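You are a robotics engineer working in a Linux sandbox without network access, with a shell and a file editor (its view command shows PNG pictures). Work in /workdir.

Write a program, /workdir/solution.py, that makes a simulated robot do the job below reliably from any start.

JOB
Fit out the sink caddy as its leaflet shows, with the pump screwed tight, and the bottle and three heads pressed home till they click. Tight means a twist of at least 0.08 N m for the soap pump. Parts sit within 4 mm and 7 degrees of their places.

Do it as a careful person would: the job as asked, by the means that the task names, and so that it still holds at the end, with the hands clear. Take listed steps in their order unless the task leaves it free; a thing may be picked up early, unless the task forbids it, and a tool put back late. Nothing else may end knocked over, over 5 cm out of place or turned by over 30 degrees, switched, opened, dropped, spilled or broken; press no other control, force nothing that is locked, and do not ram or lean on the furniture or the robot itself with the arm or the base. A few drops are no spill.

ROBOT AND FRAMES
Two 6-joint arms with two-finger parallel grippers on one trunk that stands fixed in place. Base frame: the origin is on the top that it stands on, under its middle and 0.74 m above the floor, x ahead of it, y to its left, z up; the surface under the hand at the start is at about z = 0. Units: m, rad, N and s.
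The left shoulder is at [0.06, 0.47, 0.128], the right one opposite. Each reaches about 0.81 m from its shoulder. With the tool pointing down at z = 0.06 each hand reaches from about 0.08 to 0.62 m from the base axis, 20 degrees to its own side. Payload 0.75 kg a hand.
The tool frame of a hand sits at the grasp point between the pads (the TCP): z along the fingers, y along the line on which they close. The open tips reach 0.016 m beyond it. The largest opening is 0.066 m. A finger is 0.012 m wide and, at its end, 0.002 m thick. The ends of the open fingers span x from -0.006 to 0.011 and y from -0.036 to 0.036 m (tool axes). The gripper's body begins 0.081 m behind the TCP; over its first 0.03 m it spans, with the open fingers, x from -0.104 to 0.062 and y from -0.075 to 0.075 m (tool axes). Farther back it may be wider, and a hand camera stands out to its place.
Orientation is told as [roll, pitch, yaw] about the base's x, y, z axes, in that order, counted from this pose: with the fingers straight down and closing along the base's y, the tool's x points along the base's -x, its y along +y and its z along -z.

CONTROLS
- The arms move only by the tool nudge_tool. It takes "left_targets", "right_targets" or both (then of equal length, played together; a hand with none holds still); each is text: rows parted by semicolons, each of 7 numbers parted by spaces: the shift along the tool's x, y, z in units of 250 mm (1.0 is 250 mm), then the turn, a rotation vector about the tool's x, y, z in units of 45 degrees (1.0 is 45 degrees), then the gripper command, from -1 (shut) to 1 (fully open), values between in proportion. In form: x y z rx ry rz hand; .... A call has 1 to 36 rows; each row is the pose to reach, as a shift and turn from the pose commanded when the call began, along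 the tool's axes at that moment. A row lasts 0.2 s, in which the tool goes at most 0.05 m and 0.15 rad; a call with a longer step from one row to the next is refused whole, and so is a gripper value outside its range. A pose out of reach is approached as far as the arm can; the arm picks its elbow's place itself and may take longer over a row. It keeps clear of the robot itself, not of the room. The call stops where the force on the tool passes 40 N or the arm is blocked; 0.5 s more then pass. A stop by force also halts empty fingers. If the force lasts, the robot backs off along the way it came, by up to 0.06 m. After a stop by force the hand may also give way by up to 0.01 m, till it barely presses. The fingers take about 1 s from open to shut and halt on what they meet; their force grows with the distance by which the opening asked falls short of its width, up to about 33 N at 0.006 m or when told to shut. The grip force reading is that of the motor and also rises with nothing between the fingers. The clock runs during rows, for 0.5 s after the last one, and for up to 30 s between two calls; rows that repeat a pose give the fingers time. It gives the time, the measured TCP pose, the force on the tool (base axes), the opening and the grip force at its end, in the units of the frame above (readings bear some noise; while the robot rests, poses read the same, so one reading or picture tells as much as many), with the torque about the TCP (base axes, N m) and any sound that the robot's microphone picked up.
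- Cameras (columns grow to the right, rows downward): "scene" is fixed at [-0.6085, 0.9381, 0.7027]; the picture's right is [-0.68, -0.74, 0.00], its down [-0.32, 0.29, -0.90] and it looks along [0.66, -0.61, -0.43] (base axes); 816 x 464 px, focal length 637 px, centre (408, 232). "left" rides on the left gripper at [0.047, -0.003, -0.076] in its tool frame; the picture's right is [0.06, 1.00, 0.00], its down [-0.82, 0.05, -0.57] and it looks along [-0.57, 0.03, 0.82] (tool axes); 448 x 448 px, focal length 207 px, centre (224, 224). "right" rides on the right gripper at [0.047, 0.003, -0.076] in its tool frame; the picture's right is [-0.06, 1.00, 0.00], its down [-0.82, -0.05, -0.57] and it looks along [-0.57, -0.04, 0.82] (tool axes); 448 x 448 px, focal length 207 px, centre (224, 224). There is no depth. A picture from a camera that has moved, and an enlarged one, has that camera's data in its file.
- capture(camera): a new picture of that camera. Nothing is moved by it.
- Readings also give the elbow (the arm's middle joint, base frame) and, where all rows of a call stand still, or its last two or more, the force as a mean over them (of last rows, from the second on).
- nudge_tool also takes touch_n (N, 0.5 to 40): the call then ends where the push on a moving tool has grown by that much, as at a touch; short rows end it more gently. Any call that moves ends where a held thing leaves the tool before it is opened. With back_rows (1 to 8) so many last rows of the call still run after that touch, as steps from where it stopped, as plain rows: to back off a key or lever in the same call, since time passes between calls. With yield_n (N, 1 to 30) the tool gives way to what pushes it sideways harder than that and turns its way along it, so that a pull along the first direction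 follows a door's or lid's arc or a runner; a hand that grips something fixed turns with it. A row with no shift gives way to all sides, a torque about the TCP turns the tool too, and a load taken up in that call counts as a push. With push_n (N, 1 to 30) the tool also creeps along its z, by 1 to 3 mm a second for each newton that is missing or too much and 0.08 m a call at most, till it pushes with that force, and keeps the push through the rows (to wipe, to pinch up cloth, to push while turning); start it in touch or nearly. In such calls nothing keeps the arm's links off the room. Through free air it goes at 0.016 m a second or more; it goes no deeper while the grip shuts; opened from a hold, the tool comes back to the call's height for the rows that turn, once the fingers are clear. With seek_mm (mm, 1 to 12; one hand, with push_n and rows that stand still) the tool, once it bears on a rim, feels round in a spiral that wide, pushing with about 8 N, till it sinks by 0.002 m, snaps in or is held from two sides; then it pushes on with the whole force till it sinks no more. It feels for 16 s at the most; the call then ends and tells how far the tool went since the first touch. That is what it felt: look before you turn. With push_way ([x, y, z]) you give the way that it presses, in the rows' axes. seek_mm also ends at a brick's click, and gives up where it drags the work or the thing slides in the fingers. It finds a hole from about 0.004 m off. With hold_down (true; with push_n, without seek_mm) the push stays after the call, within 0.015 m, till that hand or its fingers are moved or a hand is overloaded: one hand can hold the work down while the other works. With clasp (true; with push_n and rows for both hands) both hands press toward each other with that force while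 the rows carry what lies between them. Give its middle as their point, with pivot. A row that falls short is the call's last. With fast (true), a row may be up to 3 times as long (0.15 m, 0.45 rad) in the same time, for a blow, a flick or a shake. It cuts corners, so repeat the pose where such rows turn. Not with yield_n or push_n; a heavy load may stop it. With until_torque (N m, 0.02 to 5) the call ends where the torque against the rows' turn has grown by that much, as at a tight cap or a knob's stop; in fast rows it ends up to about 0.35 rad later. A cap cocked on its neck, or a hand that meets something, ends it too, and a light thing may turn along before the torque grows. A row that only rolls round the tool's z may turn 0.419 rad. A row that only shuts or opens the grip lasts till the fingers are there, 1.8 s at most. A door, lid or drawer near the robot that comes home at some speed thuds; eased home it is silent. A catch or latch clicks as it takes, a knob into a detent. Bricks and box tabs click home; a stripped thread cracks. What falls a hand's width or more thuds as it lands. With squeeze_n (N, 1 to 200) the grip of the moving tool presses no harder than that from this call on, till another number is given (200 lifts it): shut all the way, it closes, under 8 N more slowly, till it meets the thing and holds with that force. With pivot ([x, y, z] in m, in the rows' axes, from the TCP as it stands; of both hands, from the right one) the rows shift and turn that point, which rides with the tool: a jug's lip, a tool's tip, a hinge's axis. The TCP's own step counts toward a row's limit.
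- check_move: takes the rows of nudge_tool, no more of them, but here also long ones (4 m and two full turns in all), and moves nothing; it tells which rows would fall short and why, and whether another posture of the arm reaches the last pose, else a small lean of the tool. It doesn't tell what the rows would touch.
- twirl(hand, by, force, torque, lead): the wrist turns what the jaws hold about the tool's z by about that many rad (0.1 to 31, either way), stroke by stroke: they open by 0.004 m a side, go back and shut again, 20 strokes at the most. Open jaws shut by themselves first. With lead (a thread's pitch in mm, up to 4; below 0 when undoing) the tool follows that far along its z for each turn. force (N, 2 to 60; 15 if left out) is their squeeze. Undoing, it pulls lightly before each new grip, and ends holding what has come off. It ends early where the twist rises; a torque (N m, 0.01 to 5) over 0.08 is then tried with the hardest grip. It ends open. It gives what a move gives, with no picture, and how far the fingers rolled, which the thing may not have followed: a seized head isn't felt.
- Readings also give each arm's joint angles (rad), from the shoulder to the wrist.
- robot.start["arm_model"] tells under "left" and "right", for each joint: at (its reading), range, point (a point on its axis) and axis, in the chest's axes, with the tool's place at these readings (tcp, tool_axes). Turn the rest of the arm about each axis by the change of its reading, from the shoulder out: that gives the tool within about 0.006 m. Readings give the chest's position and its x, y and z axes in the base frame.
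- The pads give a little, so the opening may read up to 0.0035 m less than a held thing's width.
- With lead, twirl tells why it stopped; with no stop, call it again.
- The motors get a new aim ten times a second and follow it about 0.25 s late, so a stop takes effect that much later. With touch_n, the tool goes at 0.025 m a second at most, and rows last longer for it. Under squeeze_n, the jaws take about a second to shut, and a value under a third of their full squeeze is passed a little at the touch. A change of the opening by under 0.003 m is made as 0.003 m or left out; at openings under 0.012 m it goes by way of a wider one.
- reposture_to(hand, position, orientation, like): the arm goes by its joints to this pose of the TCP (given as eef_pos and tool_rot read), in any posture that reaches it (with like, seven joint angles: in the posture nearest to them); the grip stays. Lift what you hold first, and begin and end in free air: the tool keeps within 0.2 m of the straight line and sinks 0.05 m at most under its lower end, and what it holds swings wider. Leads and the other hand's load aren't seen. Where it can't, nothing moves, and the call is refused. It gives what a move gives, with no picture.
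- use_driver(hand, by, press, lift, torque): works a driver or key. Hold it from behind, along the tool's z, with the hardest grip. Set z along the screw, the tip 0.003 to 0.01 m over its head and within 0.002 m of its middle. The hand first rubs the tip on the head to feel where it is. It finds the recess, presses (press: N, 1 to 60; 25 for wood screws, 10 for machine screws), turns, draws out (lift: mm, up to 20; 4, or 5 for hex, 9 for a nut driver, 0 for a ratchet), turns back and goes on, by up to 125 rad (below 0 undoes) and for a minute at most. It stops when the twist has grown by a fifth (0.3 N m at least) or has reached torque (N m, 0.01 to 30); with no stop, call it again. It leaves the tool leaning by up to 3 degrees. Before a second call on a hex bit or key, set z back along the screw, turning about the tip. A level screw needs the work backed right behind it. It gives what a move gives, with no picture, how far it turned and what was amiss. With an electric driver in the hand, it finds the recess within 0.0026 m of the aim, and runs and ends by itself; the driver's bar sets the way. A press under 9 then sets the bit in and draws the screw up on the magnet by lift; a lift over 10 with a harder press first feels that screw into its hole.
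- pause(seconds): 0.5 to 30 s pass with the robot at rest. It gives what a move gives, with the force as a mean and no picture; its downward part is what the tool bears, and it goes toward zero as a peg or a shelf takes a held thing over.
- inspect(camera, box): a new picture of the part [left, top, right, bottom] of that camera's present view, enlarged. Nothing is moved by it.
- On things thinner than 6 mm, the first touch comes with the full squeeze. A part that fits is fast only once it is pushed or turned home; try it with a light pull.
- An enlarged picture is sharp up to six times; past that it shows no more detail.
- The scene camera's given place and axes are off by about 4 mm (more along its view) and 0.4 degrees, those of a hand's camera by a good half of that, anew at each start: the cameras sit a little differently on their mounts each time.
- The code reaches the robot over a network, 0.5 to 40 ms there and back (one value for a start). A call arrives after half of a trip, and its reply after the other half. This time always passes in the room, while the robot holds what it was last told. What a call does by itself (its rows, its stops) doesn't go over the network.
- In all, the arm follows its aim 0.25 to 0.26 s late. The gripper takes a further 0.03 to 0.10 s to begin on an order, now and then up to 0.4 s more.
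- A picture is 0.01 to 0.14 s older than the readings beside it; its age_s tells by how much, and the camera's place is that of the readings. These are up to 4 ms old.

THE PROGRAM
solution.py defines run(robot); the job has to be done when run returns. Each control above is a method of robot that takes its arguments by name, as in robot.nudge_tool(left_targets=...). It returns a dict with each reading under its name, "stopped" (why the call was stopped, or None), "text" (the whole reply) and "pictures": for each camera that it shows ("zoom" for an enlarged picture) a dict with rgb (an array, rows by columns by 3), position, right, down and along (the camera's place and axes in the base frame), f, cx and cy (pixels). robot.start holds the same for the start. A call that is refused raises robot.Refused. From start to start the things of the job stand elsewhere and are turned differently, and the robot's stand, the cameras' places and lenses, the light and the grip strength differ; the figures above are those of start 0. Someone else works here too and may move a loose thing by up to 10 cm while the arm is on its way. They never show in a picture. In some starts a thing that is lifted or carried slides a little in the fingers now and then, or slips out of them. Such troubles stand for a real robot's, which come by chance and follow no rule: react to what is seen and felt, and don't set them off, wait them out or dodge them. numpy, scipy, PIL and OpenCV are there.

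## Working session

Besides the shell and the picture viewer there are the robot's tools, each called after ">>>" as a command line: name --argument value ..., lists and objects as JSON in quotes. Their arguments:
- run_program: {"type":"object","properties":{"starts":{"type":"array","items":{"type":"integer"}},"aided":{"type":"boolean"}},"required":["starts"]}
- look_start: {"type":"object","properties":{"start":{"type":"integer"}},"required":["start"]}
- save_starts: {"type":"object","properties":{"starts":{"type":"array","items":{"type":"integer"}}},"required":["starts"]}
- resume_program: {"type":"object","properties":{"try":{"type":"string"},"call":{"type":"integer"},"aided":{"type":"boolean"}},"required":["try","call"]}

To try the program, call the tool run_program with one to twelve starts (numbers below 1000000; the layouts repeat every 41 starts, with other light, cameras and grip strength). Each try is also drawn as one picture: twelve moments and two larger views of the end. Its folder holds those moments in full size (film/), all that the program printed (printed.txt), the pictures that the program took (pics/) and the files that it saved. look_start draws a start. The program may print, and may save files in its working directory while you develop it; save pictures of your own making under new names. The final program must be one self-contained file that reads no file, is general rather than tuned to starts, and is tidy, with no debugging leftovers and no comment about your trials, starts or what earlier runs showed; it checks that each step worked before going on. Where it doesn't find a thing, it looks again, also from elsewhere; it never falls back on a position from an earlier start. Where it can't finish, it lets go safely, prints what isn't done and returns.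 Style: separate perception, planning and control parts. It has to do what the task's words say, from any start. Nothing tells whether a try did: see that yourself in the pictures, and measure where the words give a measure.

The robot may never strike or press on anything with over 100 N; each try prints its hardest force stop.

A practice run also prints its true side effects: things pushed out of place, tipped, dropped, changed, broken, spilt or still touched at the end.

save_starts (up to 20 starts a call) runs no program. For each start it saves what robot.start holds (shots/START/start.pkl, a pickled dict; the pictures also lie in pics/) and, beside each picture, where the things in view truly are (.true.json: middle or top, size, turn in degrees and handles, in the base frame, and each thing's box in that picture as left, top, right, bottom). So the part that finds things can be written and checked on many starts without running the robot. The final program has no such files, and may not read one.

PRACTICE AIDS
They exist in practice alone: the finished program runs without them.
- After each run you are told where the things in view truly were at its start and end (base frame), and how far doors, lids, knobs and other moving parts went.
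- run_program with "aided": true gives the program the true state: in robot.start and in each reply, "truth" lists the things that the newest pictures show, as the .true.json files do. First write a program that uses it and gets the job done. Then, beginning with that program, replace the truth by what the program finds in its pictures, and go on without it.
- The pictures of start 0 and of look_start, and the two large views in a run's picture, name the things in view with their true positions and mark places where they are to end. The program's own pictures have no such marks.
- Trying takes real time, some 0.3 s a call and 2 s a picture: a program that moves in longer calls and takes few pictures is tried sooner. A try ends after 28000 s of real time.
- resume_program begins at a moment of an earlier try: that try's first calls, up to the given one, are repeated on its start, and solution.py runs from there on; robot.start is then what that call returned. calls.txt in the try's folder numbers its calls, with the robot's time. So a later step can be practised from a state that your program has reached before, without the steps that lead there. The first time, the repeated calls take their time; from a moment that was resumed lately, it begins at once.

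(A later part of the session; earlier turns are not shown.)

>>> run_program --starts '[12,18,19,20,21,23,24,25,26,27]' --aided true

```text
start 12: the program ran to its end; ended at 1757 s after 1180 calls; force stops 0; side effects: none; picture: runs/061_start12/film.png
truly, at the start (base frame, m): sink caddy middle [0.441, -0.013, 0.021], turned 88.0 degrees; caddy divider middle [0.41, 0.295, 0.032], turned -90.0 degrees; caddy divider middle [0.41, 0.25, 0.032], turned -90.0 degrees; washing-up pad middle [0.31, 0.206, 0.013], turned -68.0 degrees; washing-up pad middle [0.314, 0.416, 0.013], turned 80.0 degrees; washing-up pad middle [0.326, 0.05, 0.013], turned -179.0 degrees; dish brush handle middle [0.452, -0.251, 0.054], turned -93.0 degrees; cup brush handle middle [0.517, -0.326, 0.064], turned -104.0 degrees; dish soap bottle middle [0.171, -0.008, 0.027], turned -25.0 degrees; soap pump middle [0.236, 0.149, 0.017], turned 82.0 degrees; pump head middle [0.375, -0.234, 0.011], turned 28.0 degrees; dish brush head middle [0.14, -0.249, 0.022], turned -112.0 degrees; cup brush head middle [0.324, -0.137, 0.02], turned 18.0 degrees; packing block middle [0.41, 0.25, 0.034], turned -90.0 degrees; caddy leaflet middle [0.618, -0.048, 0.133], turned -91.0 degrees
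truly, at the end (base frame, m): sink caddy middle [0.44, -0.013, 0.021], turned 88.0 degrees; caddy divider middle [0.441, -0.018, 0.038], turned -92.0 degrees; caddy divider middle [0.438, -0.053, 0.038], turned -92.0 degrees; washing-up pad middle [0.44, -0.069, 0.053], turned 88.0 degrees; washing-up pad middle [0.44, -0.034, 0.053], turned 89.0 degrees; washing-up pad middle [0.439, -0.001, 0.053], turned -89.0 degrees; dish brush handle middle [0.443, 0.049, 0.064], turned -80.0 degrees; cup brush handle middle [0.445, 0.105, 0.074], turned -76.0 degrees; dish soap bottle middle [0.436, -0.126, 0.058], turned 177.0 degrees; soap pump middle [0.436, -0.126, 0.083], turned 162.0 degrees; pump head middle [0.437, -0.113, 0.133], turned 88.0 degrees; dish brush head middle [0.442, 0.049, 0.127], turned 91.0 degrees; cup brush head middle [0.445, 0.105, 0.155], turned -138.0 degrees; packing block middle [0.41, 0.248, 0.034], turned -90.0 degrees
Trying again: the pump head is not where it was expected.
All parts are fitted.
snap pop snap pop snap snap snap snap

start 18: the program ran to its end; ended at 1835 s after 1213 calls; force stops 0; side effects: none; picture: runs/061_start18/film.png
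truly, at the start (base frame, m): sink caddy middle [0.335, -0.086, 0.021], turned -91.0 degrees; caddy divider middle [0.458, 0.261, 0.032], turned -95.0 degrees; caddy divider middle [0.454, 0.216, 0.032], turned -95.0 degrees; washing-up pad middle [0.398, 0.403, 0.013], turned 2.0 degrees; washing-up pad middle [0.185, 0.246, 0.013], turned -119.0 degrees; washing-up pad middle [0.327, 0.293, 0.013], turned 151.0 degrees; dish brush handle middle [0.308, -0.311, 0.054], turned -74.0 degrees; cup brush handle middle [0.364, -0.434, 0.064], turned -68.0 degrees; dish soap bottle middle [0.457, 0.068, 0.027], turned 76.0 degrees; soap pump middle [0.215, 0.128, 0.017], turned -20.0 degrees; pump head middle [0.238, -0.021, 0.011], turned 60.0 degrees; dish brush head middle [0.445, -0.191, 0.022], turned -152.0 degrees; cup brush head middle [0.357, -0.506, 0.02], turned -60.0 degrees; packing block middle [0.454, 0.216, 0.034], turned -95.0 degrees; caddy leaflet middle [0.619, -0.062, 0.133], turned -90.0 degrees
truly, at the end (base frame, m): sink caddy middle [0.332, -0.088, 0.021], turned -91.0 degrees; caddy divider middle [0.331, -0.083, 0.038], turned -91.0 degrees; caddy divider middle [0.331, -0.048, 0.038], turned -91.0 degrees; washing-up pad middle [0.333, -0.032, 0.053], turned 89.0 degrees; washing-up pad middle [0.331, -0.067, 0.053], turned -91.0 degrees; washing-up pad middle [0.329, -0.102, 0.053], turned -89.0 degrees; dish brush handle middle [0.331, -0.15, 0.064], turned 2.0 degrees; cup brush handle middle [0.331, -0.205, 0.074], turned 27.0 degrees; dish soap bottle middle [0.333, 0.026, 0.058], turned 178.0 degrees; soap pump middle [0.333, 0.026, 0.083], turned 140.0 degrees; pump head middle [0.333, 0.012, 0.133], turned -91.0 degrees;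 dish brush head middle [0.331, -0.15, 0.127], turned 38.0 degrees; cup brush head middle [0.331, -0.206, 0.155], turned -153.0 degrees; packing block middle [0.454, 0.217, 0.034], turned -94.0 degrees
Trying again: the second divider does not sit right yet.
Trying again: the second divider does not sit right yet.
Trying again: the second divider does not sit right yet.
Trying again: the second divider does not sit right yet.
Trying again: the second divider does not sit right yet.
Trying again: the yellow pad does not sit right yet.
All parts are fitted.
snap pop snap snap snap snap

start 19: the program ran to its end; ended at 1737 s after 1178 calls; force stops 0; side effects: none; picture: runs/061_start19/film.png
truly, at the start (base frame, m): sink caddy middle [0.382, -0.029, 0.021], turned -75.0 degrees; caddy divider middle [0.482, 0.293, 0.032], turned -105.0 degrees; caddy divider middle [0.47, 0.25, 0.032], turned -105.0 degrees; washing-up pad middle [0.225, 0.436, 0.013], turned 66.0 degrees; washing-up pad middle [0.164, 0.271, 0.013], turned -22.0 degrees; washing-up pad middle [0.299, 0.19, 0.013], turned -154.0 degrees; dish brush handle middle [0.387, -0.24, 0.054], turned -87.0 degrees; cup brush handle middle [0.375, -0.375, 0.064], turned -100.0 degrees; dish soap bottle middle [0.133, 0.134, 0.027], turned -105.0 degrees; soap pump middle [0.358, 0.352, 0.017], turned 66.0 degrees; pump head middle [0.237, -0.253, 0.011], turned -134.0 degrees; dish brush head middle [0.209, -0.167, 0.022], turned -140.0 degrees; cup brush head middle [0.148, -0.015, 0.02], turned -13.0 degrees; packing block middle [0.47, 0.25, 0.034], turned -105.0 degrees; caddy leaflet middle [0.614, -0.105, 0.133], turned -88.0 degrees
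truly, at the end (base frame, m): sink caddy middle [0.381, -0.029, 0.021], turned -75.0 degrees; caddy divider middle [0.379, -0.026, 0.038], turned -75.0 degrees; caddy divider middle [0.37, 0.009, 0.038], turned -75.0 degrees; washing-up pad middle [0.368, 0.026, 0.053], turned 102.0 degrees; washing-up pad middle [0.375, -0.009, 0.053], turned 105.0 degrees; washing-up pad middle [0.384, -0.044, 0.053], turned -75.0 degrees; dish brush handle middle [0.397, -0.089, 0.064], turned -84.0 degrees; cup brush handle middle [0.413, -0.143, 0.074], turned -170.0 degrees; dish soap bottle middle [0.352, 0.079, 0.058], turned -166.0 degrees; soap pump middle [0.352, 0.079, 0.083], turned 119.0 degrees; pump head middle [0.355, 0.066, 0.133], turned -76.0 degrees; dish brush head middle [0.397, -0.089, 0.127], turned 110.0 degrees; cup brush head middle [0.413, -0.143, 0.156], turned -74.0 degrees; packing block middle [0.469, 0.251, 0.034], turned -106.0 degrees
Trying again: the dish head is not where it was expected.
Trying again: the dish head is not where it was expected.
All parts are fitted.
snap pop snap snap snap snap

start 20: the program ran to its end; ended at 1565 s after 1049 calls; force stops 0; side effects: none; picture: runs/061_start20/film.png
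truly, at the start (base frame, m): sink caddy middle [0.266, -0.151, 0.021], turned -176.0 degrees; caddy divider middle [0.314, 0.232, 0.032], turned -72.0 degrees; caddy divider middle [0.327, 0.19, 0.032], turned -72.0 degrees; washing-up pad middle [0.378, 0.37, 0.013], turned 21.0 degrees; washing-up pad middle [0.323, -0.023, 0.013], turned -46.0 degrees; washing-up pad middle [0.588, 0.28, 0.013], turned -49.0 degrees; dish brush handle middle [0.313, -0.309, 0.054], turned -83.0 degrees; cup brush handle middle [0.465, -0.397, 0.064], turned -115.0 degrees; dish soap bottle middle [0.111, 0.286, 0.027], turned -172.0 degrees; soap pump middle [0.058, 0.14, 0.017], turned -71.0 degrees; pump head middle [0.261, 0.072, 0.011], turned -172.0 degrees; dish brush head middle [0.249, -0.315, 0.022], turned 70.0 degrees; cup brush head middle [0.157, -0.273, 0.02], turned -87.0 degrees; packing block middle [0.327, 0.19, 0.034], turned -72.0 degrees; caddy leaflet middle [0.608, -0.092, 0.133], turned -92.0 degrees
truly, at the end (base frame, m): sink caddy middle [0.265, -0.148, 0.021], turned -175.0 degrees; caddy divider middle [0.27, -0.148, 0.038], turned 5.0 degrees; caddy divider middle [0.305, -0.146, 0.038], turned -175.0 degrees; washing-up pad middle [0.323, -0.144, 0.053], turned -175.0 degrees; washing-up pad middle [0.287, -0.146, 0.053], turned -176.0 degrees; washing-up pad middle [0.253, -0.148, 0.053], turned -177.0 degrees; dish brush handle middle [0.203, -0.154, 0.064], turned -105.0 degrees; cup brush handle middle [0.147, -0.158, 0.074], turned -143.0 degrees; dish soap bottle middle [0.378, -0.139, 0.058], turned 93.0 degrees; soap pump middle [0.378, -0.139, 0.083], turned 64.0 degrees; pump head middle [0.364, -0.14, 0.133], turned -175.0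 degrees; dish brush head middle [0.203, -0.154, 0.127], turned 135.0 degrees; cup brush head middle [0.147, -0.157, 0.155], turned -10.0 degrees; packing block middle [0.327, 0.19, 0.034], turned -72.0 degrees
Trying again: the blue pad does not sit right yet.
All parts are fitted.
snap pop snap snap snap snap

start 21: the program ran to its end; ended at 1765 s after 1226 calls; force stops 0; side effects: none; picture: runs/061_start21/film.png
truly, at the start (base frame, m): sink caddy middle [0.289, 0.086, 0.021], turned -91.0 degrees; caddy divider middle [0.353, 0.399, 0.032], turned -76.0 degrees; caddy divider middle [0.364, 0.355, 0.032], turned -76.0 degrees; washing-up pad middle [0.403, 0.196, 0.013], turned 143.0 degrees; washing-up pad middle [0.237, 0.349, 0.013], turned -41.0 degrees; washing-up pad middle [0.401, 0.07, 0.013], turned 33.0 degrees; dish brush handle middle [0.333, -0.141, 0.054], turned -104.0 degrees; cup brush handle middle [0.418, -0.301, 0.064], turned -65.0 degrees; dish soap bottle middle [0.186, 0.149, 0.027], turned -107.0 degrees; soap pump middle [0.012, 0.136, 0.017], turned 108.0 degrees; pump head middle [0.088, 0.053, 0.011], turned -49.0 degrees; dish brush head middle [0.12, -0.049, 0.022], turned 155.0 degrees; cup brush head middle [0.229, -0.131, 0.02], turned -21.0 degrees; caddy leaflet middle [0.56, 0.082, 0.133], turned -92.0 degrees; packing block middle [0.364, 0.355, 0.034], turned -76.0 degrees
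truly, at the end (base frame, m): sink caddy middle [0.288, 0.086, 0.021], turned -90.0 degrees; caddy divider middle [0.288, 0.091, 0.038], turned -91.0 degrees; caddy divider middle [0.289, 0.126, 0.038], turned 90.0 degrees; washing-up pad middle [0.289, 0.142, 0.053], turned 90.0 degrees; washing-up pad middle [0.289, 0.11, 0.053], turned 89.0 degrees; washing-up pad middle [0.286, 0.073, 0.053], turned 90.0 degrees; dish brush handle middle [0.288, 0.025, 0.064], turned 158.0 degrees; cup brush handle middle [0.288, -0.031, 0.074], turned -136.0 degrees; dish soap bottle middle [0.289, 0.199, 0.058], turned -1.0 degrees; soap pump middle [0.289, 0.199, 0.083], turned -16.0 degrees; pump head middle [0.288, 0.186, 0.134], turned -95.0 degrees; dish brush head middle [0.288, 0.025, 0.127], turned -144.0 degrees; cup brush head middle [0.288, -0.031, 0.155], turned -135.0 degrees; packing block middle [0.364, 0.355, 0.034], turned -76.0 degrees
Trying again: the pump is not where it was expected.
All parts are fitted.
snap pop snap pop snap pop snap snap snap snap

start 23: the program ran to its end; ended at 1432 s after 1004 calls; force stops 0; side effects: none; picture: runs/061_start23/film.png
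truly, at the start (base frame, m): sink caddy middle [0.419, -0.032, 0.021], turned 97.0 degrees; caddy divider middle [0.341, 0.382, 0.032], turned -55.0 degrees; caddy divider middle [0.367, 0.345, 0.032], turned -55.0 degrees; washing-up pad middle [0.212, 0.182, 0.013], turned -41.0 degrees; washing-up pad middle [0.14, -0.003, 0.013], turned -10.0 degrees; washing-up pad middle [0.254, -0.046, 0.013], turned -66.0 degrees; dish brush handle middle [0.292, -0.249, 0.054], turned -102.0 degrees; cup brush handle middle [0.342, -0.276, 0.064], turned -121.0 degrees; dish soap bottle middle [0.201, 0.355, 0.027], turned -44.0 degrees; soap pump middle [0.552, 0.366, 0.017], turned 68.0 degrees; pump head middle [0.442, -0.346, 0.011], turned 23.0 degrees; dish brush head middle [0.521, -0.288, 0.022], turned -170.0 degrees; cup brush head middle [0.404, -0.276, 0.02], turned -96.0 degrees; caddy leaflet middle [0.615, 0.005, 0.133], turned -93.0 degrees; packing block middle [0.367, 0.345, 0.034], turned -55.0 degrees
truly, at the end (base frame, m): sink caddy middle [0.418, -0.032, 0.021], turned 97.0 degrees; caddy divider middle [0.419, -0.037, 0.038], turned 97.0 degrees; caddy divider middle [0.423, -0.072, 0.038], turned 97.0 degrees; washing-up pad middle [0.426, -0.087, 0.053], turned -83.0 degrees; washing-up pad middle [0.419, -0.052, 0.053], turned -83.0 degrees; washing-up pad middle [0.417, -0.018, 0.053], turned -81.0 degrees; dish brush handle middle [0.412, 0.03, 0.064], turned -94.0 degrees; cup brush handle middle [0.404, 0.086, 0.074], turned -95.0 degrees; dish soap bottle middle [0.432, -0.144, 0.058], turned 97.0 degrees; soap pump middle [0.432, -0.144, 0.083], turned 137.0 degrees; pump head middle [0.43, -0.131, 0.133], turned 97.0 degrees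; dish brush head middle [0.412, 0.03, 0.127], turned -111.0 degrees; cup brush head middle [0.404, 0.086, 0.156], turned -68.0 degrees; packing block middle [0.366, 0.345, 0.034], turned -55.0 degrees
All parts are fitted.
snap snap snap snap

start 24: the program ran to its end; ended at 1661 s after 1107 calls; force stops 0; side effects: none; picture: runs/061_start24/film.png
truly, at the start (base frame, m): sink caddy middle [0.418, -0.086, 0.021], turned 98.0 degrees; caddy divider middle [0.42, 0.238, 0.032], turned -86.0 degrees; caddy divider middle [0.423, 0.193, 0.032], turned -86.0 degrees; washing-up pad middle [0.279, 0.074, 0.013], turned 105.0 degrees; washing-up pad middle [0.184, 0.173, 0.013], turned 35.0 degrees; washing-up pad middle [0.383, 0.355, 0.013], turned -21.0 degrees; dish brush handle middle [0.443, -0.358, 0.054], turned -59.0 degrees; cup brush handle middle [0.489, -0.435, 0.064], turned -60.0 degrees; dish soap bottle middle [0.125, -0.219, 0.027], turned -47.0 degrees; soap pump middle [0.523, 0.316, 0.017], turned -45.0 degrees; pump head middle [0.272, -0.07, 0.011], turned 22.0 degrees; dish brush head middle [0.246, -0.434, 0.022], turned -73.0 degrees; cup brush head middle [0.278, -0.233, 0.02], turned -42.0 degrees; packing block middle [0.423, 0.193, 0.034], turned -86.0 degrees; caddy leaflet middle [0.609, -0.074, 0.133], turned -91.0 degrees
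truly, at the end (base frame, m): sink caddy middle [0.418, -0.086, 0.021], turned 97.0 degrees; caddy divider middle [0.418, -0.091, 0.038], turned 97.0 degrees; caddy divider middle [0.422, -0.126, 0.038], turned 97.0 degrees; washing-up pad middle [0.426, -0.144, 0.053], turned 98.0 degrees; washing-up pad middle [0.421, -0.108, 0.053], turned 98.0 degrees; washing-up pad middle [0.416, -0.074, 0.053], turned 102.0 degrees; dish brush handle middle [0.41, -0.024, 0.064], turned -20.0 degrees; cup brush handle middle [0.403, 0.031, 0.074], turned 8.0 degrees; dish soap bottle middle [0.433, -0.199, 0.058], turned -83.0 degrees; soap pump middle [0.433, -0.199, 0.083], turned 141.0 degrees; pump head middle [0.431, -0.185, 0.133], turned 98.0 degrees; dish brush head middle [0.41, -0.024, 0.127], turned 165.0 degrees; cup brush head middle [0.402, 0.031, 0.155], turned -108.0 degrees; packing block middle [0.425, 0.184, 0.034], turned -85.0 degrees
Trying again: the dish head is not where it was expected.
All parts are fitted.
snap pop snap snap snap snap

start 25: the program ran to its end; ended at 1699 s after 1179 calls; force stops 0; side effects: none; picture: runs/061_start25/film.png
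truly, at the start (base frame, m): sink caddy middle [0.361, 0.007, 0.021], turned 86.0 degrees; caddy divider middle [0.436, 0.406, 0.032], turned -109.0 degrees; caddy divider middle [0.421, 0.363, 0.032], turned -109.0 degrees; washing-up pad middle [0.263, 0.367, 0.013], turned -130.0 degrees; washing-up pad middle [0.41, 0.229, 0.013], turned -171.0 degrees; washing-up pad middle [0.175, 0.24, 0.013], turned -166.0 degrees; dish brush handle middle [0.243, -0.172, 0.054], turned -125.0 degrees; cup brush handle middle [0.394, -0.228, 0.064], turned -82.0 degrees; dish soap bottle middle [-0.004, 0.258, 0.027], turned 169.0 degrees; soap pump middle [0.135, 0.101, 0.017], turned 130.0 degrees; pump head middle [0.245, -0.051, 0.011], turned 43.0 degrees; dish brush head middle [0.139, -0.079, 0.022], turned -39.0 degrees; cup brush head middle [0.173, -0.348, 0.02], turned 163.0 degrees; caddy leaflet middle [0.561, -0.042, 0.133], turned -92.0 degrees; packing block middle [0.421, 0.363, 0.034], turned -109.0 degrees
truly, at the end (base frame, m): sink caddy middle [0.36, 0.008, 0.021], turned 86.0 degrees; caddy divider middle [0.359, 0.003, 0.038], turned -94.0 degrees; caddy divider middle [0.357, -0.032, 0.038], turned -94.0 degrees; washing-up pad middle [0.356, -0.05, 0.053], turned 87.0 degrees; washing-up pad middle [0.359, -0.015, 0.053], turned 86.0 degrees; washing-up pad middle [0.361, 0.021, 0.053], turned 90.0 degrees; dish brush handle middle [0.364, 0.07, 0.064], turned -151.0 degrees; cup brush handle middle [0.368, 0.126, 0.074], turned -107.0 degrees; dish soap bottle middle [0.352, -0.105, 0.058], turned 87.0 degrees; soap pump middle [0.352, -0.105, 0.083], turned -94.0 degrees; pump head middle [0.352, -0.091, 0.133], turned 87.0 degrees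; dish brush head middle [0.364, 0.07, 0.127], turned -147.0 degrees; cup brush head middle [0.368, 0.126, 0.155], turned -94.0 degrees; packing block middle [0.421, 0.363, 0.034], turned -109.0 degrees
Trying again: there is no free way for the arm.
All parts are fitted.
snap pop snap pop snap snap snap snap

start 26: the program ran to its end; ended at 1703 s after 1127 calls; force stops 0; side effects: none; picture: runs/061_start26/film.png
truly, at the start (base frame, m): sink caddy middle [0.139, 0.266, 0.021], turned -16.0 degrees; caddy divider middle [0.39, 0.325, 0.032], turned -92.0 degrees; caddy divider middle [0.389, 0.28, 0.032], turned -92.0 degrees; washing-up pad middle [0.193, 0.08, 0.013], turned -149.0 degrees; washing-up pad middle [0.302, 0.114, 0.013], turned -9.0 degrees; dish brush handle middle [0.384, -0.318, 0.054], turned -92.0 degrees; cup brush handle middle [0.245, -0.378, 0.064], turned -67.0 degrees; dish soap bottle middle [0.195, -0.239, 0.027], turned 64.0 degrees; soap pump middle [0.4, -0.067, 0.017], turned -50.0 degrees; pump head middle [0.286, -0.26, 0.011], turned 167.0 degrees; dish brush head middle [0.301, -0.002, 0.022], turned -67.0 degrees; cup brush head middle [0.063, -0.25, 0.02], turned 57.0 degrees; packing block middle [0.389, 0.28, 0.034], turned -92.0 degrees; caddy leaflet middle [0.569, -0.041, 0.133], turned -90.0 degrees
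truly, at the end (base frame, m): sink caddy middle [0.139, 0.266, 0.021], turned -16.0 degrees; caddy divider middle [0.134, 0.267, 0.038], turned 164.0 degrees; caddy divider middle [0.101, 0.277, 0.038], turned -16.0 degrees; washing-up pad middle [0.083, 0.282, 0.053], turned -17.0 degrees; washing-up pad middle [0.119, 0.273, 0.053], turned 164.0 degrees; washing-up pad middle [0.153, 0.262, 0.053], turned 165.0 degrees; dish brush handle middle [0.199, 0.249, 0.064], turned 58.0 degrees; cup brush handle middle [0.251, 0.233, 0.074], turned 117.0 degrees; dish soap bottle middle [0.03, 0.298, 0.058], turned -17.0 degrees; soap pump middle [0.03, 0.298, 0.083], turned -31.0 degrees; pump head middle [0.043, 0.295, 0.133], turned -16.0 degrees; dish brush head middle [0.199, 0.249, 0.127], turned 45.0 degrees; cup brush head middle [0.251, 0.233, 0.155], turned -17.0 degrees; packing block middle [0.389, 0.282, 0.034], turned -92.0 degrees
Trying again: the cup head is not where it was expected.
All parts are fitted.
snap pop snap snap snap snap

start 27: the program ran to its end; ended at 594 s after 491 calls; force stops 0; side effects: none; picture: runs/061_start27/film.png
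truly, at the start (base frame, m): sink caddy middle [0.259, -0.225, 0.021], turned 0.0 degrees; caddy divider middle [0.399, 0.213, 0.032], turned -114.0 degrees; caddy divider middle [0.38, 0.172, 0.032], turned -114.0 degrees; washing-up pad middle [0.355, 0.335, 0.013], turned 28.0 degrees; washing-up pad middle [0.251, 0.347, 0.013], turned -19.0 degrees; washing-up pad middle [0.538, 0.185, 0.013], turned 70.0 degrees; dish brush handle middle [0.329, -0.314, 0.054], turned -79.0 degrees; cup brush handle middle [0.533, -0.375, 0.064], turned -67.0 degrees; dish soap bottle middle [0.173, 0.062, 0.027], turned 107.0 degrees; soap pump middle [0.4, 0.088, 0.017], turned 59.0 degrees; pump head middle [0.462, -0.153, 0.011], turned 97.0 degrees; dish brush head middle [0.261, -0.016, 0.022], turned 163.0 degrees; cup brush head middle [0.37, -0.558, 0.02], turned -78.0 degrees; packing block middle [0.38, 0.172, 0.034], turned -114.0 degrees; caddy leaflet middle [0.609, -0.127, 0.133], turned -90.0 degrees
truly, at the end (base frame, m): sink caddy middle [0.259, -0.225, 0.021], turned 0.0 degrees; caddy divider middle [0.398, 0.214, 0.032], turned -115.0 degrees; caddy divider middle [0.292, -0.057, 0.002], turned -34.0 degrees; washing-up pad middle [0.355, 0.335, 0.013], turned 28.0 degrees; washing-up pad middle [0.251, 0.347, 0.013], turned -19.0 degrees; washing-up pad middle [0.538, 0.185, 0.013], turned 70.0 degrees; dish brush handle middle [0.329, -0.314, 0.054], turned -79.0 degrees; cup brush handle middle [0.533, -0.375, 0.064], turned -67.0 degrees; dish soap bottle middle [0.173, 0.062, 0.027], turned 107.0 degrees; soap pump middle [0.4, 0.088, 0.017], turned 59.0 degrees; pump head middle [0.462, -0.153, 0.011], turned 97.0 degrees; dish brush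 head middle [0.258, -0.016, 0.022], turned 163.0 degrees; cup brush head middle [0.37, -0.558, 0.02], turned -78.0 degrees; packing block middle [0.379, 0.173, 0.034], turned -115.0 degrees
Trying again: stopped in row 11 (left hand): the held thing left the tool; the commanded pose is now the measured one.
Trying again: no way was found to bring the first divider to its place.
Trying again: no way was found to bring the first divider to its place.
Trying again: no way was found to bring the first divider to its place.
Trying again: no way was found to bring the first divider to its place.
Trying again: no way was found to bring the first divider to its place.
Giving up: the first divider could not be fitted.
Not done: first divider, second divider, bottle, pump, pump head, dish handle, cup handle, dish head, cup head, blue pad, yellow pad, red pad.
thud
```

```bash
cd /workdir; python3 dev/ev.py 61 | grep -E "==|worst"; cut -c1-170 runs/061_start27/log.txt | grep -v "confirm\|seek\|candidate" | head -40; cat dev/src/15_parts.py
```

```text
== 061_start12 END 1180 1757.0 cpu 115
   worst 2.2 mm 3 deg; []
== 061_start18 END 1213 1834.8 cpu 129
   worst 2.9 mm 2 deg; []
== 061_start19 END 1178 1737.1 cpu 114
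   worst 2.5 mm 3 deg; []
== 061_start20 END 1049 1565.3 cpu 109
   worst 1.6 mm 2 deg; []
== 061_start21 END 1226 1765.4 cpu 127
   worst 2.2 mm 5 deg; [('pump head', array([-0.5,  0. ,  0.7]), -5.0, 1)]
== 061_start23 END 1004 1431.8 cpu 113
   worst 2.5 mm 2 deg; []
== 061_start24 END 1107 1661.3 cpu 115
   worst 1.8 mm 5 deg; [('washing-up pad', array([-0.8,  0.5,  0. ]), 5.0, 0)]
== 061_start25 END 1179 1699.1 cpu 115
   worst 1.2 mm 4 deg; []
== 061_start26 END 1127 1703.4 cpu 125
   worst 1.6 mm 1 deg; []
== 061_start27 END 491 593.8 cpu 87
   worst 575.5 mm 114 deg; [('caddy divider', array([ 72.5, 168. , -36. ]), -34.0, 90), ('caddy divider', array([143.5, 439. ,  -6. ]), 65.0, 0), ('washing-up pad', array([ 49., 572., -40.]), -19.0, 90), ('washing-up pad', array([118., 560., -40.]), 28.0, 90), ('washing-up pad', array([266., 410., -40.]), 70.0, 90), ('dish soap bottle', array([ 27., 287., -31.]), 17.0, 90), ('soap pump', array([254., 313., -66.]), 0, 90), ('pump head', array([ 302.5,   72. , -122.3]), 97.0, 0), ('dish brush handle', array([  8. , -89. ,  -9.5]), 0, 0), ('cup brush handle', array([ 156. , -150. ,   -9.5]), 0, 0), ('dish brush head', array([ -63. ,  209. , -104.7]), 0, 0), ('cup brush head', array([  -7., -333., -135.]), 0, 90)]
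calibration [13, 16] [ 3.1  2.   1.4  1.5  2.2  2.3  2.   2.6  1.6  3.3  1.5  1.3  1.4  7.8  5.5 10.8 15.3  6.1  5.   6.   5.2  6.   7.9  3.5  2.3 13.   3.   3.9  5.2]
CHECKPOINT first divider 112 t 157.1 cpu 25
   route first divider seat 1.61
   pick left lean 42 up 0.0 cost 0.86 [353.76 189.83  62.56]
  [1] block sup 0.67 seen 798 moved [0.7 0.3 0. ] mm [ 0.  -0.  -0.1] deg
  [2] first divider sup 1.00 seen 210 moved [-1.8  0.9 -1.6] mm [ 0.6 -0.2  0.1] deg
   call 117 check_move None {'every row is in reach': ''}
  [3] first divider sup 0.98 seen 106 moved [ 0.1  0.4 -0.1] mm [ 0.2 -0.3 -0.2] deg
   eased in [ 1.14 -1.21  0.78] [ 1.3 -1.4 -1.1]
   grasp gap 0.0029
  [4] first divider in the hand sup 0.97 seen 122 moved [ 0.4 -0.1  0.7] mm [ 0.2  0.6 -0.2] deg
CHECKPOINT picked 129 t 195.1 cpu 32
   route first divider seat 0.74
   seat left lean 42 up 0.0 cost 0.74 [ 222.44 -195.59   65.28]
   call 130 nudge_tool stopped in row 11 (left hand): the held thing left the tool; the commanded pose is now the measured one {'heard': 'thud', 'stopped in row 11 (left 
TROUBLE 130 stopped in row 11 (left hand): the held thing left the tool; the commanded pose is now the measured one
CHECKPOINT first divider 245 t 313.4 cpu 41
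TROUBLE 245 no way was found to bring the first divider to its place
CHECKPOINT first divider 302 t 383.0 cpu 50
TROUBLE 302 no way was found to bring the first divider to its place
CHECKPOINT first divider 364 t 447.8 cpu 60
TROUBLE 364 no way was found to bring the first divider to its place
CHECKPOINT first divider 424 t 512.8 cpu 70
TROUBLE 424 no way was found to bring the first divider to its place
CHECKPOINT first divider 482 t 575.6 cpu 79
TROUBLE 482 no way was found to bring the first divider to its place
CHECKPOINT end 490 t 593.8 cpu 86
END 491 593.8 cpu 87


@dataclass(eq=False)
class Hold:
    """A way to grip a part: the tool's pose in the part's frame and the width between the pads."""
    tool: np.ndarray
    width: float
    cost: float = 0.0

    @property
    def gap(self):
        return min(self.width + 12 * MM, OPEN)


def holds(height, back, width, leans, headings=(0,), cost=0.0, aside=0):
    """Holds aimed at a point of the part's axis, or aside (mm) of it, leaning about the closing line
    by each of the leans (degrees) either way. back (mm) keeps the TCP short of that point."""
    return [Hold(spin(2, heading * DEG) @ shift(np.sign(lean) * aside * MM, 0, height * MM) @ spin(1, lean * DEG)
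                 @ DOWNWARD @ shift(z=-back * MM), width * MM, cost)
            for heading in headings for lean in sorted({*leans, *(-a for a in leans)})]


def pushes(height, gap, headings=(0,)):
    """Holds in which the fingertips, this far apart (mm), stand just over a face at this height."""
    return holds(height, 19, gap - 12, (0, 15, 30), headings)


def lying(height, side=0):
    """The rest of a part whose axis lies level at this height (mm)."""
    return shift(z=height * MM) @ spin(1, np.pi / 2) @ spin(2, side * DEG)


@dataclass(eq=False)
class Kind:
    """What is known about a sort of thing. turns: how often it looks the same in a full turn
    about its z. rests: its poses on a table; it may be set down in the first `stable` of them.
    mouth: the height of the rim with which it meets its parent last. telltale: a piece that tells
    which way round it stands."""
    shape: Shape
    turns: int = 1
    rests: tuple = (np.eye(4),)
    holds: list = ()
    stable: int = 1
    reversible: bool = False
    soft: bool = False
    mouth: float = 0.0
    pushes: list = ()
    telltale: Shape = None

    @cached_property
    def symmetries(self):
        turned = spin(2, np.arange(self.turns) * 2 * np.pi / self.turns)
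        over = shift(*self.shape.centre) @ spin(1, np.pi) @ shift(*-self.shape.centre)
        return np.concatenate([turned, turned @ over]) if self.reversible else turned

    def repeats(self, T):
        """How often it looks the same in a full turn about the vertical when it rests at T."""
        return self.turns if abs(T[2, 2]) > 0.9 else 1 + self.reversible


ROUND = 24
STANDING = np.eye(4)
LEANS = (0, 15, 30, 42, 54, 70, 90)


def handle_kind(shape, neck):
    return Kind(shape, ROUND, (STANDING, lying(12.85)), holds(neck, 0, 17, LEANS[:5]) + holds(neck - 6, 8, 17, LEANS[3:], cost=0.2))


KINDS = {
    "caddy": Kind(CADDY),
    "block": Kind(BLOCK, telltale=TOWER),
    "leaflet": Kind(LEAFLET),
    "divider": Kind(DIVIDER, 2, (lying(1.9),),
                    holds(50, 8.5, 4, LEANS[:4], (90,)) + holds(28, 32, 4, (42, 54), (90,), 0.3)
                    + holds(28, 28, 4, (70, 90), (90,), 0.3) + holds(49, 8.5, 4, (1, 15, 30, 42, 54), (90,), 0.2, 20),
                    stable=0),
    "bottle": Kind(BOTTLE, 4, (STANDING, lying(26.8)), holds(61, 3, 54, LEANS) + holds(41, 8, 54, (90,), cost=0.2)
                   + holds(22, 3, 54, (90, 110, 126), cost=0.3), stable=2, pushes=pushes(81.8, 34) + pushes(81.8, 46, (45,))),
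    "pump": Kind(PUMP, ROUND, (lying(17),), holds(73, 9, 34, LEANS) + holds(51, 4, 6, (90, 115), cost=0.4)
                 + holds(91, 6, 16, (90,), cost=0.4), mouth=62 * MM),
    "pump head": Kind(PUMP_HEAD, 1, (STANDING,), holds(14, 6, 26, LEANS[:4], (0, 25, 155, 180, 205, 335)),
                      pushes=pushes(20.7, 12, range(0, 360, 45))),
    "dish handle": handle_kind(DISH_HANDLE, 73),
    "cup handle": handle_kind(CUP_HANDLE, 84),
    "dish head": Kind(DISH_HEAD, ROUND, (STANDING, lying(21)), holds(24, 6, 42, LEANS), pushes=pushes(43.3, 12)),
    "cup head": Kind(CUP_HEAD, ROUND, (STANDING, lying(20)), holds(38, 3, 40, LEANS) + holds(32, 10, 40, (90,), cost=0.2)
                     + holds(8, 8, 30, (90, 110), cost=0.4), stable=2, pushes=pushes(60, 12)),
    "pad": Kind(PAD, 2, (STANDING, lying(12.4), lying(27.6, 90)), holds(68, 10, 55, (7, 22, *LEANS)) + holds(74, 10, 55, (0, 7, 12, 18, 24), cost=0.2)
                + holds(42.5, 10, 55, (70, 90), cost=0.1) + holds(68, 6, 25, LEANS[3:], (90,), 0.5),
                stable=2, reversible=True, soft=True),
}


@dataclass(eq=False)
class Thing:
    """A thing on the table. paints names, for each piece of its shape, the main colour and then
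    lesser ones. A part has a seat: its pose on its parent once fitted; entry is how far above the
    seat it first meets anything. rider_of is the thing that it now stands in or on, and packed its
    pose in the packing block for as long as it is there. fast: it has clicked or is screwed tight."""
    name: str
    kind: Kind
    paints: tuple
    parent: "Thing" = None
    seat: np.ndarray = None
    entry: float = 0.0
    fastening: str = None
    pose: np.ndarray = None
    rider_of: "Thing" = None
    packed: np.ndarray = None
    fast: bool = False
    fitted: bool = False

    @property
    def shape(self):
        return self.kind.shape

    @property
    def depth(self):
        """How far it has to be lifted straight up to come free."""
        return 8 * MM + (self.entry if self.rider_of is self.parent else 20 * MM * bool(self.rider_of))


def kit():
    """The caddy, block and leaflet, then the parts in the leaflet's order."""
    things = {name: Thing(name, KINDS[name], tuple(paints.split(","))) for name, paints in (
        ("caddy", "white black"), ("leaflet", "white tan black red pink orange yellow blue sky"), ("block", "tan white, tan"))}

    def add(name, kind, paints, parent, x, z, entry, fastening=None):
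        things[name] = Thing(name, KINDS[kind], tuple(paints.split(",")), things[parent],
                             shift(x * MM, 0, z * MM), entry * MM, fastening)

    for name, x, packed in zip(("first divider", "second divider"), SLOT_X, (0, -45)):
        add(name, "divider", "white", "caddy", x, FLOOR, 42 - FLOOR)
        things[name].packed = shift(packed * MM, 0, 4 * MM)
    add("bottle", "bottle", "orange white tan black, orange", "caddy", BOTTLE_X, FLOOR, 42 - FLOOR, "click")
    add("pump", "pump", "white, black, black, white", "bottle", 0, 21, 75, "screw")
    add("pump head", "pump head", "black", "pump", 0, 92, 12, "click")
    add("dish handle", "dish handle", "white", "caddy", HOLE_X[0], FLOOR, 42 - FLOOR)
    add("cup handle", "cup handle", "pink", "caddy", HOLE_X[1], FLOOR, 42 - FLOOR)
    add("dish head", "dish head", "white, white, sky white blue black", "dish handle", 0, 95, 12, "click")
    add("cup head", "cup head", "pink", "cup handle", 0, 115, 12, "click")
    for colour, x in zip(("blue", "yellow", "red"), PAD_X):
        add(colour + " pad", "pad", colour + " white" + {"blue": " sky", "yellow": " tan", "red": ""}[colour],
            "caddy", x, FLOOR, 56)
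    return things
```

```bash
cd /workdir && cat dev/src/55_regrasp.py
```

```text
# ======================================================================================
# Planning: which hand takes a part how, and where it changes its grip on the way
# ======================================================================================

REGRASP_COST = 1.2


@dataclass
class Stance:
    """A hand's pose at a part that rests at `place`; upward tells the way in and out (see Kinematics.backed)."""
    side: str
    hold: Hold
    tool: np.ndarray
    place: np.ndarray
    upward: float
    cost: float


class Stances:
    """The best stance for each of some places and each of some (side, hold) options."""

    def __init__(self, spaces, options, places, symmetries, lift, lean_cost):
        self.options, self.places = options, np.array(places)
        self.cost = np.full((len(places), len(options)), np.inf)
        self.choices = {}
        for k, (side, hold) in enumerate(options):
            turned = self.places[:, None] @ symmetries
            costs, upward = rate_stances(spaces[side], hold, turned @ hold.tool, lift, lean_cost)
            best = np.arange(len(places)), costs.argmin(1)
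            self.cost[:, k] = costs[best] + hold.cost
            self.choices[k] = turned[best], upward[best]

    def stance(self, place, option):
        (side, hold), (turned, upward) = self.options[option], self.choices[option]
        return Stance(side, hold, turned[place] @ hold.tool, turned[place], upward[place], self.cost[place, option])


def rate_stances(space, hold, tools, lift, lean_cost):
    """The cost of each tool pose (infinite where it won't do) and the best way in to it."""
    size, tools = tools.shape[:-2], tools.reshape(-1, 4, 4)
    cost, upward = np.full(len(tools), np.inf), np.zeros(len(tools))
    space = space.with_gap(hold.gap)
    left = np.flatnonzero((tools[:, 2, 2] < -0.3) & (np.abs(tools[:, 2, 1]) < 0.55))
    q, room = space.arm.solve(tools[left])
    above = raised(tools[left], lift)
    good = np.minimum(room, space.arm.solve(space.arm.within_reach(above, above[:, :3, 3], 3 * DEG))[1]) > 0.03
    room = np.minimum(room, space.arm.solve(above)[1])
    good[good] = space.allows(q[good], 1.5 * MM)
    left, q, room = left[good], q[good], room[good]
    plain = lean_cost * np.arccos(np.minimum(-tools[left, 2, 2], 1)) ** 2 + 2 * np.maximum(0.25 - room, 0) \
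        + 0.5 * ~space.allows(q, 3.5 * MM) + 0.2 * ~space.allows(q, 8 * MM) \
        + 0.06 * q[:, 3] ** 2 + 0.15 * np.maximum(q[:, 1], 0) ** 2 + 2 * np.abs(tools[left, 2, 1]) \
        + 1.2 * np.maximum(0.75 - q[:, 2] + space.arm.crook, 0)
    for way in (0.0, 0.5, 1.0):
        good = np.isinf(cost[left])
        for distance, margin in ((HOVER, 5 * MM), (45 * MM, 2 * MM), (20 * MM, 1.5 * MM)):
            there, room = space.arm.solve(space.arm.backed(tools[left[good]], distance, way))
            good[good] = (room > 0.02) & (np.abs(there - q[good]).max(1) < 1.0) & space.allows(there, margin)
        cost[left[good]], upward[left[good]] = plain[good] + 0.4 * way, way
    return cost.reshape(size), upward.reshape(size)


def open_spots(terrain):
    """Spots of open table, the roomiest and most central first."""
    spots = np.array([(x, y, 0) for x in np.arange(0.1, 0.52, 0.035) for y in np.arange(-0.42, 0.43, 0.035)])
    room = sum(terrain.height(spots, margin) < 3 * MM for margin in (44 * MM, 60 * MM, 80 * MM))
    chosen = []
    for k in np.argsort(np.abs(spots[:, 1]) + np.abs(spots[:, 0] - 0.25) - room):
        if room[k] and all(length(spots[k] - other) > 0.09 for other in chosen):
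            chosen.append(spots[k])
    return chosen


def free_places(terrain, kind):
    """Poses in which a part may be set down on open table."""
    places, chosen = [], open_spots(terrain)
    for rest in kind.rests[:kind.stable]:
        rest = shift(*-apply(rest, kind.shape.centre)[:2]) @ rest
        yaws = np.arange(0, 360 / kind.repeats(rest), 30) * DEG
        places += [shift(*spot) @ spin(2, yaw) @ rest for spot in chosen[:16] for yaw in yaws]
    places = np.array(places).reshape(-1, 4, 4)
    return places[terrain.clears(raised(places, 20 * MM), skin_of(kind.shape, 14 * MM), 15 * MM)] if len(places) else places


def hands_apart(first, second):
    """Whether two holds on the same part leave room for both hands."""
    solids = Solids.joined([PALM.solids.placed(first.tool, 14 * MM)]
                           + [FINGER.solids.placed(T, 4 * MM) for T in finger_poses(first.tool, first.gap)])
    points = np.vstack([hand_points(round(second.gap, 3), 6 * MM), skin_of(PALM, 14 * MM)])
    return solids.distance(apply(second.tool, points)).min() > 0


class Route:
    """Plans a part's way to its seat. spaces: the room for each arm without the part itself."""

    def __init__(self, spaces, part, seat, shunned):
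        self.spaces, self.part, self.kind, self.shunned = spaces, part, part.kind, shunned
        self.options = [(side, hold) for side in SIDES for hold in self.kind.holds]
        self.seat = seat

    @cached_property
    def finishes(self):
        return self.at_seat(self.options)

    def at_seat(self, options):
        return Stances(self.spaces, options, [self.seat], self.kind.symmetries, self.part.entry - 2 * MM, 0.8)

    def penalty(self, purpose, options):
        return np.array([self.shunned.get((purpose, side, hold), 0.0) for side, hold in options])

    @cached_property
    def starts(self):
        return Stances(self.spaces, self.options, [self.part.pose], self.kind.symmetries, self.part.depth, 0.25)

    def blocked(self):
        return not np.isfinite(self.starts.cost).any()

    def from_rest(self):
        """The stance in which to pick the part up where it is now."""
        costs = self.starts.cost[0] + self.penalty("pick", self.options)
        return self.starts.stance(0, self.onward(self.options, costs, self.finishes)[0])

    def aside(self, options, costs):
        """Which of the options is best for setting the part down on open table, and the stance there."""
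        usable = np.flatnonzero(np.isfinite(costs))
        cost, index, _, stance = self.by_table([options[k] for k in usable], costs[usable])
        if not np.isfinite(cost):
            raise Trouble(f"there is no room for the {self.part.name}")
        return usable[index], stance()

    def from_hand(self, side, hold):
        """Where to take the part that is held thus: ("seat", stance), ("table", stance) or
        ("hand", (giver's stance, taker's stance))."""
        options = [(side, hold)]
        return self.onward(options, np.zeros(1), self.at_seat(options))[1:]

    def for_turning(self):
        """A stance from straight above from which the hand can turn the seated part all round."""
        hold = min(self.kind.holds, key=lambda hold: hold.tool[2, 2])
        hold = Hold(shift(z=3 * MM) @ hold.tool, hold.width)
        place = shift(*self.part.pose[:2, 3], self.seat[2, 3] + 5 * MM)
        stances = Stances(self.spaces, [(side, hold) for side in SIDES], [place], self.kind.symmetries, 0.0, 0.0)
        costs = stances.cost[0] + self.penalty("turn", stances.options)
        for k, side in enumerate(SIDES):
            space = self.spaces[side].with_gap(OPEN)
            costs[k] += 5 * np.mean(~space.allows(space.arm.solve(place @ self.kind.symmetries @ hold.tool)[0], 2 * MM))
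        LOG("   turning", costs)  #DEV
        if not np.isfinite(costs.min()):
            raise Trouble(f"no hand can reach the {self.part.name} from above")
        return stances.stance(0, np.argmin(costs))

    def roll_span(self, side, q):
        """Between which rolls of the wrist, on either side of the present one, the hand is free."""
        rolls = np.linspace(-2.8, 2.8, 57)
        free = self.spaces[side].with_gap(OPEN).allows(np.c_[np.tile(q[:5], (len(rolls), 1)), rolls], 2 * MM)
        blocked = rolls[~free]
        low, high = blocked[blocked < q[5]].max(initial=-2.9) + 0.1, blocked[blocked >= q[5]].min(initial=2.9) - 0.1
        if high - low < 0.5:
            raise Trouble(f"there is no room to turn the {self.part.name}")
        return low, high

    def in_place(self, purpose, holds):
        """The best stance, with one of these holds, at the part that stands in its parent, or None."""
        options = [(side, hold) for side in SIDES for hold in holds]
        stances = Stances(self.spaces, options, [self.part.pose], self.kind.symmetries, 0.0, 0.8)
        costs = stances.cost[0] + self.penalty(purpose, options)
        return stances.stance(0, np.argmin(costs)) if np.isfinite(costs.min()) else None

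    def onward(self, options, costs, finishes):
        """The best of the options that have these costs so far, and its next destination."""
        direct = costs + finishes.cost[0] + self.penalty("seat", options)
        first = int(np.argmin(direct))
        plans = [(direct[first], first, "seat", lambda: finishes.stance(0, first))]
        usable = np.flatnonzero(np.isfinite(costs))
        if len(usable) and direct[first] > costs.min() + REGRASP_COST + self.finishes.cost.min():
            change = self.by_table if self.kind.stable else self.by_hand
            cost, index, purpose, stance = change([options[k] for k in usable], costs[usable])
            plans.append((cost, usable[index], purpose, stance))
        cost, index, purpose, stance = min(plans, key=lambda plan: plan[0])
        if not np.isfinite(cost):
            raise Trouble(f"no way was found to bring the {self.part.name} to its place")
        LOG("   route", self.part.name, purpose, round(cost, 2))  #DEV
        return index, purpose, stance()

    def remaining(self):
        return self.finishes.cost[0] + self.penalty("seat", self.options)

    @cached_property
    def places(self):
        return free_places(self.spaces["left"].terrain, self.kind)

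    def on_table(self, options):
        return Stances(self.spaces, options, self.places, self.kind.symmetries, 8 * MM, 0.25)

    def by_table(self, options, costs):
        if not len(self.places):
            return np.inf, 0, "table", None
        first = self.on_table(options)
        so_far = costs + first.cost + self.penalty("table", options) + REGRASP_COST
        last = np.flatnonzero(np.isfinite(self.remaining()))
        ahead = (self.on_table([self.options[k] for k in last]).cost + self.remaining()[last]).min(1, initial=np.inf)
        if (so_far + ahead[:, None]).min() > costs.min() + 2 * REGRASP_COST + 2.0:
            steps = self.on_table(self.options).cost
            for _ in range(2):
                in_hand = (steps + ahead[:, None]).min(0) + REGRASP_COST
                ahead = np.minimum(ahead, (steps + in_hand).min(1))
        place, index = np.unravel_index(np.argmin(so_far + ahead[:, None]), so_far.shape)
        return so_far[place, index] + ahead[place], index, "table", lambda: first.stance(place, index)

    def by_hand(self, options, costs):
        places = np.array([shift(x, y, z) @ spin(2, yaw * DEG) @ spin(0, lean * DEG)
                           for x, y, z in ((0.26, 0, 0.17), (0.2, 0, 0.21), (0.32, 0, 0.22))
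                           for yaw in range(0, 360, 30) for lean in (-25, 0, 25)])
        unturned, remaining = np.eye(4)[None], self.remaining()
        takers = [(side, Hold(S @ hold.tool, hold.width), cost) for (side, hold), cost in zip(self.options, remaining)
                  for S in self.kind.symmetries if np.isfinite(cost)]
        giving = Stances(self.spaces, options, places, unturned, 0.0, 0.2)
        taking = Stances(self.spaces, [taker[:2] for taker in takers], places, unturned, 0.0, 0.2)
        total = (costs + giving.cost)[:, :, None] + (taking.cost + [taker[2] for taker in takers])[:, None] + REGRASP_COST
        for (i, (side, hold)), (j, (other, taken, _)) in itertools.product(enumerate(options), enumerate(takers)):
            if np.isfinite(total[:, i, j]).any() and (side == other or not hands_apart(hold, taken)):
                total[:, i, j] = np.inf
        for flat in np.argsort(total, axis=None)[:200]:
            place, i, j = np.unravel_index(flat, total.shape)
            pair = giving.stance(place, i), taking.stance(place, j)
            if np.isfinite(total[place, i, j]) and not pair[0].upward + pair[1].upward:
                arms = [self.spaces[s.side].arm for s in pair]
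                gaps = ball_gaps(*(arm_balls(arm, arm.solve(s.tool)[0]) for arm, s in zip(arms, pair)))
                if min(gaps[:8].min(), gaps[:, :8].min()) > 0.03:
                    return total[place, i, j], i, "hand", lambda: pair
        return np.inf, 0, "hand", None
```

```bash
cd /workdir && for r in runs/0[45]*_start* runs/06*_start*; do [ -f $r/log.txt ] && awk -v r=$r '/^CHECKPOINT/ && !/picked|released/{c=$0} /TROUBLE.*(left the tool|slipped)/{print r, "|", c, "|", substr($0,1,70)}' $r/log.txt; done; ls -d runs/0[45]*_start* runs/06*_start* | wc -l; sed -n '/^DIVIDER/,/^$/p;' dev/src/10_shapes.py | head -5; cat dev/src/10_shapes.py | tail -42
```

```text
runs/056_start22 | CHECKPOINT pump 290 t 431.5 cpu 42 | TROUBLE 307 stopped in row 6 (left hand): the held thing left the tool
runs/060_start11 | CHECKPOINT cup handle 546 t 845.0 cpu 62 | TROUBLE 562 stopped in row 10 (right hand): the held thing left the to
runs/060_start8 | CHECKPOINT red pad 942 t 1376.4 cpu 93 | TROUBLE 958 the red pad has slipped out of the fingers
runs/061_start27 | CHECKPOINT first divider 112 t 157.1 cpu 25 | TROUBLE 130 stopped in row 11 (left hand): the held thing left the too
47
DIVIDER = Shape([rounded(0, 56, 1.9, 34.4, 1.5, 1.5)])
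BOTTLE = Shape([rounded(0, 81.8, 26.8, 26.8, 5, 5), loft((81.8, 11.9), (96, 11.9))], [ring(96, 9)])
PUMP = Shape([loft((0, 1), (3, 3), (62, 3)), loft((62, 17), (82, 17)), loft((82, 8), (92, 8)),
              loft((92, 4.6), (101, 4.6), (104, 2.5))])
PUMP_HEAD = Shape([loft((0, 12.9), (20.7, 12.9)), rounded(12, 19.5, 15, 4.9, 1.2, 1.2, at=shift(24.8))])
RIM, FLOOR, OPEN = 42 * MM, 10, 66 * MM
NARROWEST = (-0.56, 0.56)
BOTTLE_X, SLOT_X, PAD_X, HOLE_X = -113, (-39.5, -4.5), (-57, -22, 13), (62, 118)


def pad_well():
    """The rim of the pads' well with the notches for the dividers."""
    line = ring(42, 50, 30, 3, count=16) + [-22, 0, 0]
    notches = np.array([[x + dx, y, 42] for x in SLOT_X[::-1]
                        for dx, y in ((2.3, 30), (2.3, 35), (-2.3, 35), (-2.3, 30))])
    return np.vstack([line[:4], notches, line[4:12], notches[::-1] * [1, -1, 1], line[12:]])


def handle(top):
    return Shape([loft((0, 9.8), (2.2, 12.85), (40.4, 12.85), (56, 8.4)), loft((56, 8.4), (top - 24, 8.4)),
                  loft((top - 24, 8.4), (top - 12, 10.95)), loft((top - 12, 5.4), (top - 3, 5.4), (top, 3.5))])


CADDY = Shape([loft((0, 150, 44, 12), (42, 150, 44, 12))],
              [ring(42, 27.5, 27.5, 3, count=16) + [BOTTLE_X, 0, 0], pad_well()]
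              + [ring(42, 13.5) + [x, 0, 0] for x in HOLE_X])
BLOCK = Shape([loft((0, 75, 44, 6), (24, 75, 44, 6)), loft((24, 20), (68, 20), at=shift(50))],
              [ring(68, 4.5) + [50, 0, 0]])
TOWER = Shape(BLOCK.pieces[1:], BLOCK.marks)
LEAFLET = Shape([corners(*[(x, y, z) for x in (-210, 210) for y, z in ((-96, 2), (-93, 0), (49, 265), (52, 263))]),
                 box((-210, 210), (-93, 96), (0, 2))])
DIVIDER = Shape([rounded(0, 56, 1.9, 34.4, 1.5, 1.5)])
BOTTLE = Shape([rounded(0, 81.8, 26.8, 26.8, 5, 5), loft((81.8, 11.9), (96, 11.9))], [ring(96, 9)])
PUMP = Shape([loft((0, 1), (3, 3), (62, 3)), loft((62, 17), (82, 17)), loft((82, 8), (92, 8)),
              loft((92, 4.6), (101, 4.6), (104, 2.5))])
PUMP_HEAD = Shape([loft((0, 12.9), (20.7, 12.9)), rounded(12, 19.5, 15, 4.9, 1.2, 1.2, at=shift(24.8))])
DISH_HANDLE, CUP_HANDLE = handle(107), handle(127)
DISH_HEAD = Shape([loft((0, 15.1), (20.6, 15.1)), loft((20.6, 20.7), (25.6, 20.7)),
                   loft((25.6, 18.6), (42.1, 20.8), (42.7, 20.64), (43.14, 20.2), (43.3, 19.6))])
CUP_HEAD = Shape([loft((0, 15), (17, 15)), loft((17, 17), (20.5, 20), (54, 20), (60, 14))])
PAD = Shape([rounded(-12.4, 12.4, 42.3, 27.6, 6.5, 6, at=shift(z=42.5) @ spin(1, np.pi / 2))])

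FINGER = Shape([corners((-6, 0, 16.5), (6, 0, 16.5), (-6, 2, 16.5), (6, 2, 16.5), *[
    (x, y, z) for x, z in ((-25, -54), (27, -48), (-19, -70), (19, -70)) for y in (8, 26)])])
PALM = Shape([box((-19, 19), (-75, 75), (-95, -70)), box((-35, 25), (-20, 20), (-135, -95)),
              box((-30, 25), (-36, 36), (-200, -135)), box((38, 63), (-12, 12), (-91, -67)),
              box((-112, -35), (-23, 23), (-138, -95))])
```

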